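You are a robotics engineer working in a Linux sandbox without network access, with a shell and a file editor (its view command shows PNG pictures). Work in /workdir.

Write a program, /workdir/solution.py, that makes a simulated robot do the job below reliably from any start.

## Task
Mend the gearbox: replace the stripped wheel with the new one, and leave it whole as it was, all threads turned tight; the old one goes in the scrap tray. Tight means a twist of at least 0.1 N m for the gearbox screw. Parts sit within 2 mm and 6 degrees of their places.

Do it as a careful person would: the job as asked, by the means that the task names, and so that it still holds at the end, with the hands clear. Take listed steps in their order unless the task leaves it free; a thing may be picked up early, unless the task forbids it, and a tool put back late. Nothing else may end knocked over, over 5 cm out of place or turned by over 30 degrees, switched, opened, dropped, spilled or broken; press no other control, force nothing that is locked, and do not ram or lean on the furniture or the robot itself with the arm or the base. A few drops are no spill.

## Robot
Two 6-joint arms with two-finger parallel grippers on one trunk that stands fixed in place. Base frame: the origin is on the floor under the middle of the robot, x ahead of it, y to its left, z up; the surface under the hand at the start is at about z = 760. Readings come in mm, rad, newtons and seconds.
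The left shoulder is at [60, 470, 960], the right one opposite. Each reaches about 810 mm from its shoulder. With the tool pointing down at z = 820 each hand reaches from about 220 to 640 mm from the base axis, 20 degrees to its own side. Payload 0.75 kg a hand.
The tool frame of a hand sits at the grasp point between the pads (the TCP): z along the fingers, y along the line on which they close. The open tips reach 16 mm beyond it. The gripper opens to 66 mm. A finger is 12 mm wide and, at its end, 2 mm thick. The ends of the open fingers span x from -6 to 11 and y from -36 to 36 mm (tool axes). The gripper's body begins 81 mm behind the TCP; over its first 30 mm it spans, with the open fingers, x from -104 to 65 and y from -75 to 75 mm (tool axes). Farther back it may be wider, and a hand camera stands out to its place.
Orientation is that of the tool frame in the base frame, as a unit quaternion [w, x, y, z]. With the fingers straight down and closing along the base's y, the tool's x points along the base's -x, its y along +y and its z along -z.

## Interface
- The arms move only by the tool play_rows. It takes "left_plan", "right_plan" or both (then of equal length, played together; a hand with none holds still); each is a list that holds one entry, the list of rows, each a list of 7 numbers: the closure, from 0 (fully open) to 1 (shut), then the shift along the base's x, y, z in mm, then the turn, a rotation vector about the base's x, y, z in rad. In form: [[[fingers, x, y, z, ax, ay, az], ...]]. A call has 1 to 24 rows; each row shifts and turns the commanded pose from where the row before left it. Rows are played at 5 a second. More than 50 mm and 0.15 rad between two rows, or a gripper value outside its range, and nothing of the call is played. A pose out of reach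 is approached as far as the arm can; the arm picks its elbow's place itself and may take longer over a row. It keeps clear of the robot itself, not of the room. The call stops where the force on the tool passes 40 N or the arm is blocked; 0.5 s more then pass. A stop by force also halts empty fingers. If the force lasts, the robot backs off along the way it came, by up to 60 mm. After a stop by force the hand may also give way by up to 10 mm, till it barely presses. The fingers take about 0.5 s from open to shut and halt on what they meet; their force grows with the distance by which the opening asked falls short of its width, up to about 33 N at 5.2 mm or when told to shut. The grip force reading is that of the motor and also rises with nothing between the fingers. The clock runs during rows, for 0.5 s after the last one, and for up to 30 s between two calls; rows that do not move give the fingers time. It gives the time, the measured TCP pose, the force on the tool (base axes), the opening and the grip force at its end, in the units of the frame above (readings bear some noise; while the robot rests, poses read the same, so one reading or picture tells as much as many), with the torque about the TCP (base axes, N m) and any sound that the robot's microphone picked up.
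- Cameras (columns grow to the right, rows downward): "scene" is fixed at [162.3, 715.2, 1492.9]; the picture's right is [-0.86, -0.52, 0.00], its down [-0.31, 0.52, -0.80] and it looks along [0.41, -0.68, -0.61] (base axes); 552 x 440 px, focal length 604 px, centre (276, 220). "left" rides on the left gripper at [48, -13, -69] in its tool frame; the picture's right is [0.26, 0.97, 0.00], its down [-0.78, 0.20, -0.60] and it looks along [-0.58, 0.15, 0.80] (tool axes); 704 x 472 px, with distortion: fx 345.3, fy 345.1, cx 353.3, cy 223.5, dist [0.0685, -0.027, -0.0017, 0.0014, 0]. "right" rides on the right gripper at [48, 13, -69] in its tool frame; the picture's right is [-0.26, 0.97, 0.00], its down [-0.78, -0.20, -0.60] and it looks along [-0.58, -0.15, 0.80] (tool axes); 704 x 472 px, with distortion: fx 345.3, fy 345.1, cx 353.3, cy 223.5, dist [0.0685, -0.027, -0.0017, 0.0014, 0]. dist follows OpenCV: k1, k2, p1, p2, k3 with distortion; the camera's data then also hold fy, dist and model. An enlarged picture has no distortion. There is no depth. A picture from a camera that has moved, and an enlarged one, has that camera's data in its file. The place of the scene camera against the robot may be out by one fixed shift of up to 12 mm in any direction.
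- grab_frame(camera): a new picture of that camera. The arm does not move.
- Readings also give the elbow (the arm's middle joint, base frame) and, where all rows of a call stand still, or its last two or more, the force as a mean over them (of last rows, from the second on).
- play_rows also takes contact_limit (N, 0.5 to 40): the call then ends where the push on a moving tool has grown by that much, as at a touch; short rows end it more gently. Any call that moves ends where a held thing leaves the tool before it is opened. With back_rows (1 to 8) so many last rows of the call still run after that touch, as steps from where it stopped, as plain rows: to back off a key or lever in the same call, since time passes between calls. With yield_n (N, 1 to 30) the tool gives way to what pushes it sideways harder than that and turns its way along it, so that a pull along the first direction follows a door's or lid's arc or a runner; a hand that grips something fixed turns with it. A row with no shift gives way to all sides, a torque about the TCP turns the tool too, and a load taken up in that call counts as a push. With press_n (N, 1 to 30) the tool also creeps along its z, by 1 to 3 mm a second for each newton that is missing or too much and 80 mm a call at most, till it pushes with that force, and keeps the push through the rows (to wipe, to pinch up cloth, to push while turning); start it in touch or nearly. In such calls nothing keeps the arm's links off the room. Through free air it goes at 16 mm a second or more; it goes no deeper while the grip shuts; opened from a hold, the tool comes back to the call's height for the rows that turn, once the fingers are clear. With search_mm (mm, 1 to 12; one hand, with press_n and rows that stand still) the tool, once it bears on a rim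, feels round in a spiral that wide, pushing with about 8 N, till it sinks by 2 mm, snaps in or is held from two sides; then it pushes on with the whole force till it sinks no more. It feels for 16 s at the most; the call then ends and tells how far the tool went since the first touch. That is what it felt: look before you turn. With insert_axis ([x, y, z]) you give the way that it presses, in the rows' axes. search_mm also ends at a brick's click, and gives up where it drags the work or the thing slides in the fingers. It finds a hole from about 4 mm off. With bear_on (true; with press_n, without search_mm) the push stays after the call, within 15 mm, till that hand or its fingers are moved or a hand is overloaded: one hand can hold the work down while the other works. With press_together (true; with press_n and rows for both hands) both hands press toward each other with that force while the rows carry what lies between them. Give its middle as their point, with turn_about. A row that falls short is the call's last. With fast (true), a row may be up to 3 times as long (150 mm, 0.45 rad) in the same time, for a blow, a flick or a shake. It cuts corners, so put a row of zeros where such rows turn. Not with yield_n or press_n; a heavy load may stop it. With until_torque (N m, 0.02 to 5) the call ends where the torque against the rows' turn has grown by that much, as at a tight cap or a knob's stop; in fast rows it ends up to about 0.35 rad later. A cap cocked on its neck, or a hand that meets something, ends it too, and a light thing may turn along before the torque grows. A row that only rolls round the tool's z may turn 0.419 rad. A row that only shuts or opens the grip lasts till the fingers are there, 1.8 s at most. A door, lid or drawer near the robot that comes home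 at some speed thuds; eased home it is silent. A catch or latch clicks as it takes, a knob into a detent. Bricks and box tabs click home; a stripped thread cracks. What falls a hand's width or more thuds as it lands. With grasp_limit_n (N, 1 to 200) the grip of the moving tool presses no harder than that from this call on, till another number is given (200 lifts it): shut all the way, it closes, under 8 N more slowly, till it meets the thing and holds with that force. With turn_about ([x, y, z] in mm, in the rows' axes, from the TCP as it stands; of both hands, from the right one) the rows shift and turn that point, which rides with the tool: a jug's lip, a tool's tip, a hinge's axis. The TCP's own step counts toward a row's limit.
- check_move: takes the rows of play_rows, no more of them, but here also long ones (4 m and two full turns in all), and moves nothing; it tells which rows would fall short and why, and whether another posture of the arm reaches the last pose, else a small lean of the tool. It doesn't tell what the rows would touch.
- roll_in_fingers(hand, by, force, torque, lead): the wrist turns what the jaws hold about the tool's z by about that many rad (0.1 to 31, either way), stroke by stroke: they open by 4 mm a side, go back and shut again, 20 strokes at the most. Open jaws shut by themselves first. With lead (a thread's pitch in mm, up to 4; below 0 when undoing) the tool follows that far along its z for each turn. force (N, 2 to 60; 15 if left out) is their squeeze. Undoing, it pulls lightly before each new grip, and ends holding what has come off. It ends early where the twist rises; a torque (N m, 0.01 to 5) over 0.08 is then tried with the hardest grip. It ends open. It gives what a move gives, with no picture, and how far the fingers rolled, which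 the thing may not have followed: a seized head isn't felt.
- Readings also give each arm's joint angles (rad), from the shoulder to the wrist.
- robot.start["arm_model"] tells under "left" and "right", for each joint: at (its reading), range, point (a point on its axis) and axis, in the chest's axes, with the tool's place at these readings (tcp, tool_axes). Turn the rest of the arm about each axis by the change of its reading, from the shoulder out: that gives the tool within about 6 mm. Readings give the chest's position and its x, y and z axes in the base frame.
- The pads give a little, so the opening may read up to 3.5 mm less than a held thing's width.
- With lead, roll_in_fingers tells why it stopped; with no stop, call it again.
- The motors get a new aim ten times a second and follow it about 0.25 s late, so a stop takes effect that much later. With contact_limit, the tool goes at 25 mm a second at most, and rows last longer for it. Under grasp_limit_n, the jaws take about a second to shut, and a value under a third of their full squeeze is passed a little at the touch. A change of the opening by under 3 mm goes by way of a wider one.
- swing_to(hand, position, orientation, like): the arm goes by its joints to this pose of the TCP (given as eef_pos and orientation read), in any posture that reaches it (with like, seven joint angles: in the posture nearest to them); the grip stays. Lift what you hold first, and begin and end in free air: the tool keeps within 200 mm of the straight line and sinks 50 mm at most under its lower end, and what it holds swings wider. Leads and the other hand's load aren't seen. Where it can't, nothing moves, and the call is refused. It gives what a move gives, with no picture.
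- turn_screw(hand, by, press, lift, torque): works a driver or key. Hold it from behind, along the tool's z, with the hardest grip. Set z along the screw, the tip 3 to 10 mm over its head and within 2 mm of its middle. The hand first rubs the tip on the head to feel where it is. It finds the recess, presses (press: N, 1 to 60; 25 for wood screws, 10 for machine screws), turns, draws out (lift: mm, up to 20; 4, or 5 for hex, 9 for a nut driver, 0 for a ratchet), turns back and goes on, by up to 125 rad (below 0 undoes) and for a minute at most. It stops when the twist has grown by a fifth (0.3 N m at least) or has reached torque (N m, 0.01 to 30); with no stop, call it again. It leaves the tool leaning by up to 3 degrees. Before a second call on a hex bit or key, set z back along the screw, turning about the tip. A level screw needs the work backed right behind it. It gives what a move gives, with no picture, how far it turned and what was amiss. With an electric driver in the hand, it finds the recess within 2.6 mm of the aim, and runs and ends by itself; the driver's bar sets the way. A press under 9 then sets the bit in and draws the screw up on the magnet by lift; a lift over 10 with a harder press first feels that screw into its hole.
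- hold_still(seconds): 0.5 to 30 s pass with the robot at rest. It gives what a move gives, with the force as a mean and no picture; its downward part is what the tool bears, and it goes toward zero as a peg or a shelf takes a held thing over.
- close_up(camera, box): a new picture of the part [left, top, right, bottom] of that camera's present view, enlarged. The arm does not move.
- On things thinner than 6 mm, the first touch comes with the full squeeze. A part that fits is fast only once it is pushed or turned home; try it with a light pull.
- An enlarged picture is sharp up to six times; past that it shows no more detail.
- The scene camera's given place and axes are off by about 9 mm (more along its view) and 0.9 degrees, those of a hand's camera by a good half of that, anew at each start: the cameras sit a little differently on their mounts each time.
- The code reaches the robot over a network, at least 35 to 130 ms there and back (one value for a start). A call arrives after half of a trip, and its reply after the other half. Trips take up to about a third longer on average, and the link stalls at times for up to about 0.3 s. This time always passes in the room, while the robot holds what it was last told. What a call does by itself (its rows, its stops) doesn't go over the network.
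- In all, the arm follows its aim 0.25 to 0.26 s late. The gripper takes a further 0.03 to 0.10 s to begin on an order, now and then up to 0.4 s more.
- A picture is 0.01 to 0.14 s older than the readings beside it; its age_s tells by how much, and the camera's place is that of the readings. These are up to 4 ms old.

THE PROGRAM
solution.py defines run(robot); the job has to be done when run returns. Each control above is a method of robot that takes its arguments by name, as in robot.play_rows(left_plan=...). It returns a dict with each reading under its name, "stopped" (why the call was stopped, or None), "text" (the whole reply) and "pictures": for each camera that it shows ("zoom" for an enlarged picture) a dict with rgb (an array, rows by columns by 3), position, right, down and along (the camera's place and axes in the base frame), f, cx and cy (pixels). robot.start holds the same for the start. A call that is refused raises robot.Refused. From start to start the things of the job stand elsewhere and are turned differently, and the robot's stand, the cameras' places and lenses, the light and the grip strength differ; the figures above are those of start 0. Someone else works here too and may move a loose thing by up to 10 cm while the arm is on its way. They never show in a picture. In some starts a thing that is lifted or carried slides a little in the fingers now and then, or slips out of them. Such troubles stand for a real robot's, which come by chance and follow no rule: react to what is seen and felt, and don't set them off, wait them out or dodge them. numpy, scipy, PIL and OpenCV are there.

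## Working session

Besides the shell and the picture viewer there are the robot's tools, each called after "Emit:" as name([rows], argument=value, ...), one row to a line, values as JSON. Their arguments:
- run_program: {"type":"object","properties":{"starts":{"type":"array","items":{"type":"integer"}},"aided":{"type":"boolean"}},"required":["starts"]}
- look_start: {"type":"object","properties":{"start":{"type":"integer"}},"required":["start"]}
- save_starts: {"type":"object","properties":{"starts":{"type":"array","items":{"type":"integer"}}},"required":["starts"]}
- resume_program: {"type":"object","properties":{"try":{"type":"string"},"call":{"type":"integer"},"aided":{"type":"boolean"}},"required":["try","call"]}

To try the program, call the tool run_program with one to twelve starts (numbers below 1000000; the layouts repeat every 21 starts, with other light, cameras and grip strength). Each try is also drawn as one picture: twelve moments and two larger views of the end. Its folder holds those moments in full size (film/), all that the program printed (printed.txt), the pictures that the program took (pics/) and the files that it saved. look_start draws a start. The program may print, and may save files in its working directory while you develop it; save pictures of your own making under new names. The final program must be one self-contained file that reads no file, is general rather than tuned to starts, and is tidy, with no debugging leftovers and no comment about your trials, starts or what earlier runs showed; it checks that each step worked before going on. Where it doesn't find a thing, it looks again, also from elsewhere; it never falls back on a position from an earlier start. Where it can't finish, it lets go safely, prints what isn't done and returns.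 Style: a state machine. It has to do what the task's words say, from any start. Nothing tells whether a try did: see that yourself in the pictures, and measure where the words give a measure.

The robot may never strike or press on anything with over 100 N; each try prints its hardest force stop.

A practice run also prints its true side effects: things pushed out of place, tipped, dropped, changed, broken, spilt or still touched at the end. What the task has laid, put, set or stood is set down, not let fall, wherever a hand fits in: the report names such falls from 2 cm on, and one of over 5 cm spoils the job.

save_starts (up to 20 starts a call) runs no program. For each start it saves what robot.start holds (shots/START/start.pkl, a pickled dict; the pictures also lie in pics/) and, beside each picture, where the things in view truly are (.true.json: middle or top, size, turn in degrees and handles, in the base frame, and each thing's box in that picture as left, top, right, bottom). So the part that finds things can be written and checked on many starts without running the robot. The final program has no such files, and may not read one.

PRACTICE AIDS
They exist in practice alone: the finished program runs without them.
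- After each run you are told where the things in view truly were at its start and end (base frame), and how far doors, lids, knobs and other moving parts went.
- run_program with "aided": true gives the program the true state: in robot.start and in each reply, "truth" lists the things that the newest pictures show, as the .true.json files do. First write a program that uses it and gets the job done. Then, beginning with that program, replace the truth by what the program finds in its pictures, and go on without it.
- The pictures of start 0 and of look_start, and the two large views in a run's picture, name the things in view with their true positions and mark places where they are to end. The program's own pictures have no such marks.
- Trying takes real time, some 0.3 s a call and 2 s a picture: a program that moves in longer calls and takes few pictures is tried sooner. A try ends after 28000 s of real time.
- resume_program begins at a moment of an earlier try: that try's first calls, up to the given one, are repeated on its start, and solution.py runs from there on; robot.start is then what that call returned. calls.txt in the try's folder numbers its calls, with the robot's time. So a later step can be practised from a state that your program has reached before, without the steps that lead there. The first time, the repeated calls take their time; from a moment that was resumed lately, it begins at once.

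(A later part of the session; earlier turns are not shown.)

```bash
cd /workdir; ls; wc -l src/*.py; cat dv.sh; cat harness.py
```

```text
__pycache__
an1.py
an2.py
ba0.py
ba1.py
ba2.py
ba3.pkl
ba3.py
ba4.pkl
ba4.py
build.sh
cmdq.py
dev.py
dev_full.py
dv.sh
exp_parts.py
fing0.py
fing1.py
fr1.py
fr2.py
fr3.py
geo.py
harness.py
harness_old.py
kin.py
kin1.py
lab0.py
lib.py
m1.py
m10.py
m2.py
m3.py
m4.py
m5.py
m6.py
m7.py
m8.py
m9.py
meas.py
mont.py
pics
poses0.pkl
poses1.pkl
reach.py
runs
shots
solution.py
src
src_old
start0
t1.py
t2.py
t3.py
t4.py
v
viz.py
   76 src/a_geometry.py
  240 src/b_vision.py
  111 src/c_models.py
  357 src/d_arm.py
  154 src/e_screws.py
  269 src/f_job.py
  144 src/g_states.py
 1351 total
#!/bin/bash
# dv.sh run_start pattern-to-drop
cut -c1-${W:-175} /workdir/runs/$1/dev.txt | grep -v 'board .* True' | grep -Ev "${2:-zzzz}"
import sys,pickle,time,os,traceback,copyreg,functools
sys.path.insert(0,'/workdir')
import numpy as np, cv2, lib, viz
from lib import *
def part_by_name(n): return {p.name:p for p in (COVER,RING,OLD_WHEEL,NEW_WHEEL,TRAY)}[n]
copyreg.pickle(Part,lambda p:(part_by_name,(p.name,)))
LOG=open('dev.txt','w',buffering=1) if os.path.basename(os.getcwd())!='workdir' else sys.stdout
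def log(*a): print(f'[{SPY.n} {SPY.t:.0f}]',*a,file=LOG)
def say(*a): log(*a); print(f'[{SPY.n}]',*a,flush=True)
lib.print=say
class Spy:
    def __init__(s,robot,n=0):
        s._r=robot; s.start=robot.start; s.Refused=robot.Refused; s.n=n; s.t=0; s.log=[]; s.last=None; s.truth=None; s.origin=None
        s.see(robot.start)
    def see(s,r):
        if r.get('truth'):
            s.truth=r['truth']
            for t in s.truth:
                if t['name']=='gearbox kit board': s.origin=np.array([t['centre'][0]-40,t['centre'][1]+20,772])
    def __getattr__(s,name):
        f=getattr(s._r,name)
        def call(**k):
            try: r=f(**k)
            except s.Refused as e: log('REFUSED',name,e); raise
            s.n+=1; s.t=r.get('time_s',s.t); s.last=r; s.see(r)
            if r.get('stopped'): log(f'STOP {name}:',r['stopped'])
            text=' / '.join(l for l in r['text'].split('\n') if not l.startswith(('left_','right_','chest','time_s','left joints','right joints','truth')))
            if any(w in text for w in('out of reach','sound','heard','thud','click','crack')): log(f'{name}:',text[:300])
            s.log.append((s.n,name,k,{a:b for a,b in r.items() if a not in('pictures','truth')}))
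            return r
        return call
def show(v,items=(),tag=''):
    cv2.imwrite(f'v{SPY.n:04d}_{tag}.jpg',viz.draw(v,items,f'{SPY.n} {tag}'),[1,88])
def keep(v,tag,**extra):
    d=dict(v.__dict__); d['rgb']=v.rgb.astype(np.uint8); d.pop('gray'); d.pop('fit',None); d.pop('picture',None); d['hidden']=np.packbits(v.hidden); d.update(extra)
    pickle.dump(d,open(f'k{SPY.n:04d}_{tag}.pkl','wb'))
NAMES={'cover':'gearbox cover','thrust ring':'brass thrust ring','stripped wheel':'stripped wheel','new wheel':'wheel','scrap tray':'scrap tray'}
def truth(name):
    return ' '.join('T(%d,%d,%d y%d t%d)'%(*(np.array(t['centre'][:2])-SPY.origin[:2]),t['foot_top_z'][name=='gearbox screw']-772,t['yaw'],t['tilt']) for t in SPY.truth or [] if t['name']==NAMES.get(name,name) and SPY.origin is not None and 'centre' in t)
def P(pose): return 'None' if pose is None else '(%.1f,%.1f,%.1f y%.1f t%.1f)'%(*pose[:3,3],np.degrees(yaw_of(pose)),np.degrees(tilt_of(pose)))
def V(v): return '('+','.join('%.1f'%x for x in v)+')'
def patch(owner,name):
    f=getattr(owner,name)
    def deco(g):
        setattr(owner,name,lambda *a,**k:g(f,*a,**k))
    return deco
FITS=[]
@patch(Fit,'__init__')
def _(f,s,*a,**k): f(s,*a,**k); FITS.append(s); del FITS[:-80]
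def fit_of(pose):
    return next((x for x in FITS[::-1] if x.pose is pose),None)
def F(x): return '' if x is None else f'n{x.count} s{x.share:.2f} dev{norm(x.deviation):.1f}'
def tint(v,part,pose): r,h=part.face; return v.colour(carry(pose,drum(0,0,h,h,r)))
@patch(Arm,'sight_board')
def _(f,s,v):
    before=s.true_camera(v.joints,s.errors); ok=f(s,v); x=FITS[-1]
    tip=lambda c:carry(c@inv(s.mount(s.errors)),(4,0,16)); seen=inv(x.pose)@before
    log(f'   board {s.name} {ok} {F(x)} innov',V(tip(seen)-tip(before)),'resid',V(tip(seen)-tip(s.true_camera(v.joints,s.errors))))
    if JOB.state is State.LOCATE or not ok: show(v,[(BOARD,np.eye(4) if ok else x.pose)],'board')
    return ok
@patch(Arm,'sight_fingers')
def _(f,s,p):
    e=s.errors.copy(); ok=f(s,p); log('   fingers',s.name,ok,F(FITS[-1]),'change',V(s.errors[6:9]-e[6:9]),V((s.errors[9:12]-e[9:12])*1e3),'off',V(s.errors[:6]*1e3)); return ok
@patch(lib,'spot')
def _(f,v,part,guess,half):
    t=time.process_time(); pose=f(v,part,guess,half); log('  spot',part.name,half,P(pose),F(fit_of(pose)),tint(v,part,pose) if pose is not None else '',truth(part.name),'%.1fs'%(time.process_time()-t))
    show(v,[(part.shape,guess if pose is None else pose)],'spot'); keep(v,'spot',guess=guess,half=half,part=part.name); return pose
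@patch(Bench,'open_gearbox')
def _(f,s,arm):
    v=f(s,arm); log('  housing',P(s.gearbox),F(FITS[-1])); return v
@patch(Bench,'is_seated')
def _(f,s,part,v):
    ok=f(s,part,v); x=FITS[-1]; log('  seated',part.name,ok,P(x.pose),F(x),tint(v,part,x.pose),truth(part.name)); show(v,[(part.shape,x.pose)],'seated'); keep(v,'seated',guess=s.seat(part),part=part.name); return ok
@patch(Bench,'check_hold')
def _(f,s):
    part,before=s.held; r=f(s); x=FITS[-1]; log('  hold',part.name,'gap',s.at_work.gap,P(x.pose),F(x),'step',V(x.step*[1,1,1,57,57,57]),truth(part.name)); show(x.views[0],[(part.shape,x.pose)],'hold'); keep(x.views[0],'hold',guess=x.guess,pivot=x.pivot,part=part.name); return r
@patch(Bench,'pick')
def _(f,s,arm,part,pose,tool):
    log('  pick',part.name,P(pose),'lean %.1f'%np.degrees(np.pi-tilt_of(tool))); f(s,arm,part,pose,tool); log('  picked gap',arm.gap,'F',arm.reply[arm.name+'_wrist_force'])
@patch(Bench,'lower')
def _(f,s,tool,h):
    r=f(s,tool,h); a=s.at_work; log('  lowered %.1f'%r,P(a.tool@s.held[1]),'F',a.reply[a.name+'_wrist_force'],'gap',a.gap); return r
@patch(Arm,'come_down')
def _(f,s,tool,*a,**k):
    n=SPY.n
    try: r=f(s,tool,*a,**k); return r
    finally: log('   down x%d'%(SPY.n-n),'miss',V(s.miss(tool)),'shift',V(locals().get('r',())),'F',s.reply[s.name+'_wrist_force'],'bend %.2f'%s.joints[2])
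@patch(Screw,'__init__')
def _(f,s,arm,place):
    f(s,arm,place); log('  screw',V(place),arm.name,'dist %.0f'%arm.distance(place),'lean %.0f'%np.degrees(s.lean),'span',V(s.span(7)),V(s.span(-.95)))
@patch(Screw,'sight_head')
def _(f,s):
    v,p=f(s); log('   head',V(p-s.place)); show(v,[(HEAD,frame(p))],'head'); keep(v,'head',point=p); return v,p
@patch(Screw,'rise')
def _(f,s):
    r=f(s); log('  rise %.2f'%r,'top %.2f'%(r+s.tight_height),V(s.place),truth('gearbox screw')); return r
@patch(Screw,'stroke')
def _(f,s,last):
    first=s.angle; n=len(SPY.log); r=f(s,last); h=s.arm.name; a,b=SPY.log[-2][3],SPY.log[-1][3]
    log('  stroke %.2f..%.2f'%(first,last),r,'gap',a[h+'_finger_gap'],b[h+'_finger_gap'],'grip',b[h+'_gripper_force'],'end',V(s.arm.miss(s.pose(last,EAR_TOP))),'F',b[h+'_wrist_force'],'M',b[h+'_torque'][2]); return r
@patch(Screw,'land')
def _(f,s):
    n=SPY.n; a=s.arm
    try: f(s)
    finally: log('   land x%d'%(SPY.n-n),'miss',V(a.miss(s.pose(s.angle,EAR_TOP))),'shift',V(s.shift),'F',a.reply[a.name+'_wrist_force'],'gap',a.gap,'bend %.2f'%a.joints[2])
LAST={}
@patch(Screw,'recess')
def _(f,s):
    r=f(s)
    if id(s) in LAST: log('  ncc %.2f'%cv2.matchTemplate(LAST[id(s)],r[4:-4,4:-4],cv2.TM_CCOEFF_NORMED).max(),truth('gearbox screw'))
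    LAST[id(s)]=r; return r
STOP_AT=None; MAX_FAIL=4
class Halt(Exception): pass
@patch(Job,'step')
def _(f,s):
    _state(); log('=====',s.state.name); print(f'{s.state.value[:0]}{list(State).index(s.state)}@{SPY.n}',end=' ')
    if s.state is STOP_AT or sum(s.failures.values())>=MAX_FAIL: raise Halt
    return f(s)
JOB=None
def _state():
    job=JOB
    if job is None or SPY.n in SPY.states: return
    b=job.bench; r=b.robot; b.robot=None; old={}
    for n,a in b.arms.items(): a.robot=None; old[n]=a.reply,a.first_picture; a.first_picture=None; a.reply={k:v for k,v in a.reply.items() if k not in('pictures','truth')}
    try: SPY.states[SPY.n]=pickle.dumps(job)
    finally:
        b.robot=r
        for n,a in b.arms.items(): a.robot=r; a.reply,a.first_picture=old[n]
for _n in('swing_to','picture'):
    @patch(Arm,_n)
    def _(f,s,*a,**k): _state(); return f(s,*a,**k)
def begin(robot,run=None,n=None):
    global SPY,JOB
    if run is None:
        SPY=Spy(robot); SPY.states={}; JOB=Job(SPY)
    else:
        first,origin=pickle.load(open(f'/workdir/runs/{run}/first.pkl','rb'))
        states={k:v for k,v in pickle.load(open(f'/workdir/runs/{run}/states.pkl','rb')).items() if k<=n}; job=pickle.loads(states.pop(n))
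        SPY=Spy(robot,n); SPY.states=states; job.bench.robot=SPY; SPY.origin=origin
        for a in job.bench.arms.values():
            a.robot=SPY; a.first_picture=first[a.name]
            if a.name+'_eef_pos' in robot.start: a.take(robot.start)
        JOB=job
    pickle.dump(({n:a.first_picture for n,a in JOB.bench.arms.items()},SPY.origin),open('first.pkl','wb'))
    return JOB
def end():
    _state(); pickle.dump(SPY.states,open('states.pkl','wb')); pickle.dump(SPY.log,open('log.pkl','wb')); say('END t %.0f cpu %.0f'%(SPY.t,time.process_time()))
def guarded(f):
    def run(robot):
        try: f(robot)
        except Halt: pass
        except Exception: traceback.print_exc(file=sys.stdout); traceback.print_exc(file=LOG)
        finally: end()
    return run
```

```bash
cd /workdir; cat src/a_geometry.py src/b_vision.py src/c_models.py
```

```text
from collections import Counter
from dataclasses import dataclass
from enum import Enum

import cv2
import numpy as np
from scipy.ndimage import gaussian_filter1d
from scipy.spatial.transform import Rotation

inv = np.linalg.inv
norm = np.linalg.norm
UP = np.array([0.0, 0.0, 1.0])


# ---------------------------------------------------------------- rigid frames

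def frame(place=(0, 0, 0), turn=(0, 0, 0)):
    """4 x 4 frame from a place and a rotation vector."""
    result = np.eye(4)
    result[:3, :3] = cv2.Rodrigues(np.array(turn, float))[0]
    result[:3, 3] = place
    return result


def turn_of(matrix):
    return Rotation.from_matrix(matrix[:3, :3]).as_rotvec()


def twist(pose):
    return np.r_[pose[:3, 3], turn_of(pose)]


def step_between(start, end):
    """Shift and turn, in the parent's axes, that take one frame to the other."""
    return np.r_[end[:3, 3] - start[:3, 3], turn_of(end[:3, :3] @ start[:3, :3].T)]


def stepped(pose, step):
    result = frame(turn=step[3:]) @ pose
    result[:3, 3] = pose[:3, 3] + step[:3]
    return result


def raised(pose, height):
    return frame((0, 0, height)) @ pose


def carry(pose, points):
    return np.asarray(points, float) @ pose[:3, :3].T + pose[:3, 3]


def heading(angle):
    return np.array([np.cos(angle), np.sin(angle), 0.0])


def bearing(vector):
    return np.arctan2(vector[1], vector[0])


def yaw_of(pose):
    return bearing(pose[:3, 0])


def tilt_of(pose):
    return np.arccos(min(pose[2, 2], 1))


def wrapped(angle):
    return (angle + np.pi) % (2 * np.pi) - np.pi


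def slopes(function, at, step=1e-4):
    """Value and Jacobian of a function."""
    value = function(at)
    return value, np.column_stack([(function(at + step * e) - value) / step for e in np.eye(len(at))])


# ---------------------------------------------------------------- shapes and pictures

COLOURS = {"grey": (0, 0), "tan": (0.21, 0.37), "brass": (0.22, 0.8), "red": (0.85, 0)}  # log R/G and log G/B


class Shape:
    """Points on the edges of a thing, and the convex solids with which it hides what lies lower.

    A point's contrast is +1 where the thing is brighter than what lies outside the edge, -1 where
    it is darker, 0 where it may be either; the first holds where the edge is seen from outside.
    """

    def __init__(self):
        self.points, self.along, self.out = np.zeros((3, 0, 3))
        self.contrast = np.zeros((0, 2))
        self.solids = []

    def edge(self, points, along, out, contrast):
        points = np.asarray(points, float)
        self.points = np.vstack([self.points, points])
        self.along = np.vstack([self.along, np.broadcast_to(along, points.shape)])
        self.out = np.vstack([self.out, np.broadcast_to(out, points.shape)])
        self.contrast = np.vstack([self.contrast, np.broadcast_to(contrast, (len(points), 2))])
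        return self

    def line(self, start, end, out, contrast, count):
        start, end = np.array(start, float), np.array(end, float)
        share = (np.arange(count)[:, None] + 0.7) / (count + 0.4)
        return self.edge(start + share * (end - start), (end - start) / norm(end - start), out, contrast)

    def circle(self, centre, radius, contrast, count, arc=(0, 2 * np.pi)):
        out = np.array([heading(a) for a in arc[0] + (np.arange(count) + 0.5) / count * (arc[1] - arc[0])])
        return self.edge(centre + radius * out, np.cross(UP, out), out, contrast)

    def rectangle(self, centre, size, contrast, spacing, angle=0.0):
        for side in range(4):
            out, along = heading(angle + side * np.pi / 2), heading(angle + (side + 1) * np.pi / 2)
            middle, half = centre + out * size[side % 2] / 2, along * (size[1 - side % 2] / 2 - 0.8)
            self.line(middle - half, middle + half, out, contrast, int(2 * norm(half) / spacing) + 1)
        return self

    def solid(self, *points):
        self.solids.append(np.vstack(points))
        return self


def drum(x, y, bottom, top, radius):
    return np.array([(x, y, z) + radius * heading(a) for z in (bottom, top) for a in np.arange(16) * np.pi / 8])


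def box(xs, ys, zs):
    return np.array([(x, y, z) for x in xs for y in ys for z in zs], float)


class View:
    """A picture, the pose of its camera, and the parts of it that something hides."""

    def __init__(self, picture, pose):
        self.rgb = picture["rgb"].astype(np.float32)
        self.gray = self.rgb.mean(axis=2)
        self.focal = np.array([picture["f"], picture.get("fy", picture["f"])])
        self.centre = np.array([picture["cx"], picture["cy"]]) - 0.5
        self.distortion = picture.get("dist", np.zeros(5))
        self.size = np.array(self.gray.shape[::-1])
        self.pose = pose
        self.hidden = np.zeros(self.gray.shape, np.uint8)

    def pixels(self, local):
        x, y = (local[:, :2] / np.maximum(local[:, 2:], 1)).T
        k1, k2, p1, p2 = self.distortion[:4]
        r2 = np.minimum(x * x + y * y, 2.2)
        gain = 1 + k1 * r2 + k2 * r2 * r2
        bent = np.c_[x * gain + 2 * p1 * x * y + p2 * (r2 + 2 * x * x),
                     y * gain + 2 * p2 * x * y + p1 * (r2 + 2 * y * y)]
        return bent * self.focal + self.centre

    def project(self, points):
        return self.pixels(carry(inv(self.pose), np.reshape(points, (-1, 3))))

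    def outline(self, points):
        local = carry(inv(self.pose), points)
        pixels = np.clip(self.pixels(local[local[:, 2] > 3]), -1e4, 1e4)
        return cv2.convexHull(pixels.astype(np.int32)) if len(pixels) > 2 else None

    def hide(self, solids, pose, margin=4):
        for solid in solids:
            hull = self.outline(carry(pose, solid))
            if hull is not None:
                cv2.fillConvexPoly(self.hidden, hull, 1)
                cv2.polylines(self.hidden, [hull], True, 1, 2 * margin)

    def shows(self, points):
        local = carry(inv(self.pose), points)
        pixels = self.pixels(local)
        inside = (local[:, 2] > 10) & np.all((pixels > 4) & (pixels < self.size - 5), axis=1)
        column, row = np.clip(pixels, 0, self.size - 1).astype(int).T
        return inside & (self.hidden[row, column] == 0)

    def in_sight(self, shape, pose, others=()):
        """Which edge points of the shape neither it nor other solids hide."""
        points = carry(pose, shape.points)
        seen, pixels = self.shows(points), self.project(points)
        for solid in [carry(pose, s) for s in shape.solids] + list(others):
            hull = self.outline(solid)
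            if hull is not None and len(hull) > 2:
                corners = hull[:, 0].astype(float)
                sides = np.roll(corners, -1, axis=0) - corners
                normals = np.c_[sides[:, 1], -sides[:, 0]] / norm(sides, axis=1)[:, None]
                outside = (pixels @ normals.T - (corners * normals).sum(axis=1)).max(axis=1) > 2
                seen &= outside | (points[:, 2] > solid[:, 2].max() - 0.5)
        return seen

    def from_above(self, centre, half, grid):
        """The picture laid on a level plane (rows along y, columns along x), and where it holds."""
        steps = np.arange(-half, half + grid / 2, grid)
        x, y = np.meshgrid(steps, steps)
        points = np.c_[x.ravel(), y.ravel(), np.zeros(x.size)] + centre
        pixels = self.project(points).astype(np.float32).reshape(*x.shape, 2)
        return cv2.remap(self.rgb, pixels, None, cv2.INTER_LINEAR), self.shows(points).reshape(x.shape)

    def colour(self, points):
        """The name of the colour at these points; most of the picture is grey and serves as the standard."""
        column, row = self.project(points[self.shows(points)]).round().astype(int).T
        if not len(row):
            return None
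        here, all_over = (np.median(-np.diff(np.log(rgb.reshape(-1, 3) + 5)), axis=0)
                          for rgb in (self.rgb[row, column], self.rgb[::4, ::4]))
        return min(COLOURS, key=lambda name: norm(here - all_over - COLOURS[name]))

    def votes(self, shape, pose, half, grid):
        """How well the edges agree with the shape at each level shift of its pose (rows along y)."""
        points, out = carry(pose, shape.points) - pose[:3, 3], shape.out @ pose[:3, :3].T
        steps, rim = int(half / grid), int(np.abs(points[:, :2]).max() / grid) + 2
        levels = np.round(points[:, 2] / grid)
        total = np.zeros((2 * steps + 1,) * 2, np.float32)
        for level in np.unique(levels):
            image, valid = self.from_above(pose[:3, 3] + UP * level * grid, (steps + rim) * grid, grid)
            image = cv2.GaussianBlur(image, None, 1.0)
            gx, gy = (cv2.Sobel(image, -1, k, 1 - k, scale=1 / 8) / (image + 20) for k in (1, 0))
            power = (gx * gx + gy * gy).mean(axis=2) + 0.015 ** 2
            cosine, sine = valid * (gx * gx - gy * gy).mean(axis=2) / power, valid * (2 * gx * gy).mean(axis=2) / power
            for point, (x, y, _) in zip(points[levels == level], out[levels == level]):
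                column, row = np.round(point[:2] / grid).astype(int) + rim
                window = np.s_[row:row + len(total), column:column + len(total)]
                total += (x * x - y * y) * cosine[window] + 2 * x * y * sine[window]
        return total / len(points)

    def likely_places(self, shape, pose, half, grid, count):
        """The best few poses for a shape within a level square, each with its share of the votes."""
        votes, places = self.votes(shape, pose, half, grid), []
        for _ in range(count):
            _, peak, _, spot = cv2.minMaxLoc(votes)
            places.append((peak, frame(np.r_[(np.array(spot) - len(votes) // 2) * grid, 0]) @ pose))
            cv2.circle(votes, spot, 12, -1, -1)
        return places

    def edge_offsets(self, shape, pose, chosen, reach):
        """For each chosen edge point: how far off the picture's edge lies, and along which normal."""
        points = carry(pose, shape.points[chosen])
        along, out = shape.along[chosen] @ pose[:3, :3].T, shape.out[chosen] @ pose[:3, :3].T
        pixels = self.project(points)
        tangent = self.project(points + 0.05 * along) - pixels
        tangent /= norm(tangent, axis=1)[:, None] + 1e-12
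        normal = np.c_[tangent[:, 1], -tangent[:, 0]]
        normal *= np.sign(((self.project(points + 0.05 * out) - pixels) * normal).sum(axis=1))[:, None]
        facing = ((self.pose[:3, 3] - points) * out).sum(axis=1) > 0
        contrast = np.where(facing, *shape.contrast[chosen].T)[:, None]
        pitch = max(0.5, reach / 20)
        steps = np.arange(-np.ceil(reach / pitch) - 4, np.ceil(reach / pitch) + 5) * pitch
        across = pixels[:, None] + steps[None, :, None] * normal[:, None]
        profile = sum(cv2.remap(self.gray, (across + side * tangent[:, None]).astype(np.float32), None,
                                cv2.INTER_LINEAR, borderMode=cv2.BORDER_REPLICATE) for side in (-1.2, 0, 1.2))
        fall = -gaussian_filter1d(profile, max(0.8 / pitch, 1), axis=1, order=1) / pitch
        fall = np.where(contrast == 0, np.abs(fall), fall * contrast) / (profile.mean(axis=1)[:, None] + 60)
        before, here, after = fall[:, 2:-4], fall[:, 3:-3], fall[:, 4:-2]
        peaks = np.where((here >= before) & (here > after) & (here > 0.012), np.minimum(here, 0.1), 0)
        best = (peaks * np.exp(-(steps[3:-3] / reach) ** 2)).argmax(axis=1)
        a, b, c, strength = (v[np.arange(len(best)), best] for v in (before, here, after, peaks))
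        offset = steps[3:-3][best] + 0.5 * pitch * (a - c) / np.minimum(a - 2 * b + c, -1e-9)
        return points, normal, np.where(strength > 0, offset, 1e3), np.minimum(strength / 0.04, 1)


WIDE_SEARCH = (24, 16, 10, 6)


class Fit:
    """Lays a shape on the edges in some views.

    The shape is sought about a pose; it may move by spread @ (six unit normal numbers), a shift
    and a turn in the frame of the pivot.
    """

    def __init__(self, views, shape, pose, spread, pivot=None, others=(), starts=1, reaches=(8, 5)):
        self.views, self.shape, self.others = views, shape, others
        self.guess, self.spread = pose, np.diag(spread) if np.ndim(spread) == 1 else spread
        self.pivot = pose if pivot is None else pivot
        random = np.random.default_rng(0)
        seeds = [np.zeros(6)] + [random.normal(0, 0.9, 6) for _ in range(starts - 1)]
        tries = [self.descend(seed, reaches) for seed in seeds]
        tries.sort(key=lambda t: -t[0])
        tries = [self.descend(t[1], (min(reaches[-1], 5), 3, 2, 2)) for t in tries[:4]]
        self.score, self.deviation, self.information, self.count, self.share = max(tries, key=lambda t: t[0])
        self.step = self.spread @ self.deviation
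        self.pose = self.moved(self.deviation)

    def moved(self, deviation):
        step = self.spread @ deviation
        return self.pivot @ frame(step[:3], step[3:]) @ inv(self.pivot) @ self.guess

    def misses(self, pose, reach):
        """Distances to the pictures' edges, their weights, and their slopes against a step."""
        rows = [np.zeros((0, 8))]
        for view in self.views:
            chosen = view.in_sight(self.shape, pose, self.others)
            if not chosen.any():
                continue
            zoom = np.sqrt(view.focal[0] / 345)
            points, normal, offset, weight = view.edge_offsets(self.shape, pose, chosen, reach * zoom)
            local = carry(inv(view.pose), points)
            pull = np.c_[normal, -(normal * local[:, :2]).sum(axis=1) / local[:, 2]] * view.focal[0] / local[:, 2:]
            pull = pull @ view.pose[:3, :3].T @ self.pivot[:3, :3] / zoom
            rows.append(np.c_[offset / zoom, weight, pull, np.cross(carry(inv(self.pivot), points), pull)])
        rows = np.vstack(rows)
        return rows[:, 0], rows[:, 1], rows[:, 2:]

    def descend(self, deviation, reaches):
        for reach in reaches:
            offset, weight, slope = self.misses(self.moved(deviation), reach)
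            change, scaled, left = np.zeros(6), slope @ self.spread, offset
            for width in (reach / 2, reach / 3, reach / 4, reach / 4):
                near = weight / (1 + (left / width) ** 2) ** 2
                gain = near / (1.5 * width) ** 2
                change = np.linalg.solve(scaled.T * gain @ scaled + np.eye(6), scaled.T * gain @ offset - deviation)
                left = offset - scaled @ change
            deviation = deviation + change
        count = int((np.abs(left) < 1).sum())
        score = near.sum() - 0.25 * len(near) - deviation @ deviation
        return score, deviation, slope.T * gain @ slope, count, count / max(len(left), 1)


# ---------------------------------------------------------------- the kit and the fingers
# Kit frame: origin on the board's face under the gearbox shaft, x across the board, z up.

BOARD_MIDDLE, BOARD_SIZE = np.array([39.8, -19.9, 0.0]), (259.2, 638.6)
BOARD_THICKNESS = 12.0
TRAY_PLACE = np.array([95.0, -270.0, 4.0])
SCREWDRIVER = (-30.0, -252.0)
EAR_BEARING, EAR_RADIUS, EAR_TOP = np.radians(55), 55.0, 42.5
FIXTURES = [(0, 0, 66), (105, 120, 10), (70, 228, 5)]  # x, y and radius of what stands on the free half of the board
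TIP_Z = 16.0


def board_shape():
    shape = Shape().rectangle(BOARD_MIDDLE, BOARD_SIZE, (1, -1), 7)
    for y in (-175, -130):
        shape.circle((-45, y, 14.7), 8, (0, 1), 20).circle((-45, y, 14.7), 2.8, (-1, -1), 8)
    shape.circle((105, 120, 11.8), 9, (0, 1), 20)
    for angle in np.radians([185, 100.1]):
        shape.rectangle(54.25 * heading(angle) + 8.6 * UP, (11.5, 15.8), (0, 1), 2.5, angle)
    for x in (15.8, 87.9):
        shape.rectangle((x, -125, 31.8), (10, 29.9), (0, 1), 3)
    shape.rectangle((52.8, -180.2, 31.8), (20.2, 10.2), (0, 1), 3)
    shape.solid([(52 + 30 * np.cos(a), y, 31 + 30 * np.sin(a)) for a in np.arange(16) * np.pi / 8 for y in (-165, -40)])
    shape.solid(drum(0, 0, 0, 42, 46), drum(0, 0, 42, 53, 40)).solid(drum(0, 0, 53, 70, 13))
    for side in (-1, 1):
        shape.solid(drum(*(side * EAR_RADIUS * heading(EAR_BEARING))[:2], 0, 47, 11))
    shape.solid(drum(*SCREWDRIVER, 0, 30, 13), drum(*SCREWDRIVER, 50, 98, 24))
    return shape.solid(box(TRAY_PLACE[0] + np.array([-53, 53]), TRAY_PLACE[1] + np.array([-55, 55]), (0, 26)))


def finger_shape(gap):
    """The outlines of both fingers as the hand's camera sees them, in the tool frame."""
    shape = Shape()
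    for side in (-1, 1):
        mirror, tip = np.array([1, side, 1]), np.array([0, gap / 2, TIP_Z])
        for start, end, out, count in (((9.01, 1.59, 0), (13.04, 11.93, -22), (0, 1, 1), 24),
                                       ((-0.97, 0, 0), (9.01, 0, 0), (0, -1, 0), 16),
                                       ((-0.97, 0, 0), (-15.41, 4, -40), (0, -1, 0), 24)):
            shape.line(mirror * (tip + start), mirror * (tip + end), mirror * out, (-1, -1), count)
    return shape


def finger_solids(gap):
    solids = []
    for side in (-1, 1):
        ys = side * (gap / 2 + np.array([0, 1.6, 3, 24, 52]))
        solids.append(np.vstack([box((-1, 9), ys[:2], (TIP_Z,)), box((-18, 17.5), ys[2:4], (-30,))]))
        solids.append(np.vstack([box((-18, 17.5), ys[2::2], (-25,)), box((-28, 22), ys[2::2], (-50,))]))
    return solids


def housing_shape():
    """The open gearbox, in a frame under its shaft whose x axis points at a screw."""
    shape = Shape().circle(40 * UP, 45.75, (0, 0), 64).circle(40 * UP, 41.8, (0, 0), 48)
    shape.circle(52.2 * UP, 3.4, (0, 0), 12).circle(50 * UP, 5.05, (0, 0), 16)
    for side in (-1, 1):
        boss = (side * EAR_RADIUS, 0, 39.6)
        shape.circle(boss, 8.8, (0, 0), 12, arc=np.array([-1.2, 1.2]) + (side < 0) * np.pi)
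        shape.circle(boss, 2.95, (-1, -1), 12)
    return shape


def cover_shape():
    shape = Shape().circle(18.2 * UP, 39.8, (0, 0), 64).circle(35.3 * UP, 12.3, (0, 0), 24)
    for side in (-1, 1):
        shape.circle(9 * UP, 45.7, (0, 0), 32, arc=np.array([0.2, np.pi - 0.2]) + (side < 0) * np.pi)
        shape.circle((side * EAR_RADIUS, 0, 8.8), 8.8, (0, 0), 20, arc=np.array([-1.9, 1.9]) + (side < 0) * np.pi)
    return shape.solid(drum(0, 0, 9, 18.2, 39.8)).solid(drum(0, 0, 18, 35.3, 14))


def wheel_shape():
    shape = Shape().circle(13.9 * UP, 30.25, (-1, -1), 72).circle(27.5 * UP, 5.3, (-1, -1), 20)
    return shape.circle(27.5 * UP, 11.95, (0, 0), 28).solid(drum(0, 0, 14, 27.5, 12))


def ring_shape():
    shape = Shape().circle(4.5 * UP, 14.85, (0, 0), 48).circle(4.7 * UP, 5.7, (0, 0), 20)
    return shape.circle(0.4 * UP, 14.85, (0, 0), 32).solid(drum(0, 0, 0, 4.5, 13.6))


def head_shape():
    """A screw's head, in a frame on its top."""
    return Shape().circle(0 * UP, 4.5, (0, 0), 40).circle(-UP, 5.5, (0, 0), 32).circle(0 * UP, 3.25, (0, 0), 20)


@dataclass(frozen=True, eq=False)
class Part:
    """A loose thing, in a frame under its middle."""
    name: str
    shape: Shape
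    face: tuple  # radius and height of a circle on which its colour shows
    colour: str
    footprint: tuple = ()  # x and radius of discs that cover it
    height: float = 0.0
    tips: float = 0.0  # how high the fingertips stand when they hold it
    width: float = 0.0  # between the fingers
    seat: float = 0.0  # height of its bottom in the gearbox
    entry: float = 0.0  # how far above the seat it first meets the gearbox
    symmetry: int = 72


BOARD, HOUSING, HEAD = board_shape(), housing_shape(), head_shape()
COVER = Part("cover", cover_shape(), (27, 18), "grey", ((0, 46), (-EAR_RADIUS, 10), (EAR_RADIUS, 10)),
             height=35, tips=21, width=27, seat=34, entry=12, symmetry=2)
RING = Part("thrust ring", ring_shape(), (10.5, 5), "brass", ((0, 22),),
            height=5, tips=-0.5, width=28.5, seat=42, entry=10)
WHEEL = dict(footprint=((0, 37),), height=28, tips=15.5, width=22.8, seat=14, entry=38)
OLD_WHEEL = Part("stripped wheel", wheel_shape(), (21, 14), "tan", **WHEEL)
NEW_WHEEL = Part("new wheel", wheel_shape(), (21, 14), "grey", **WHEEL)
TRAY = Part("scrap tray", Shape().rectangle(22 * UP, (104, 109.5), (0, 0), 3), (47, 12), "red", height=22)
```

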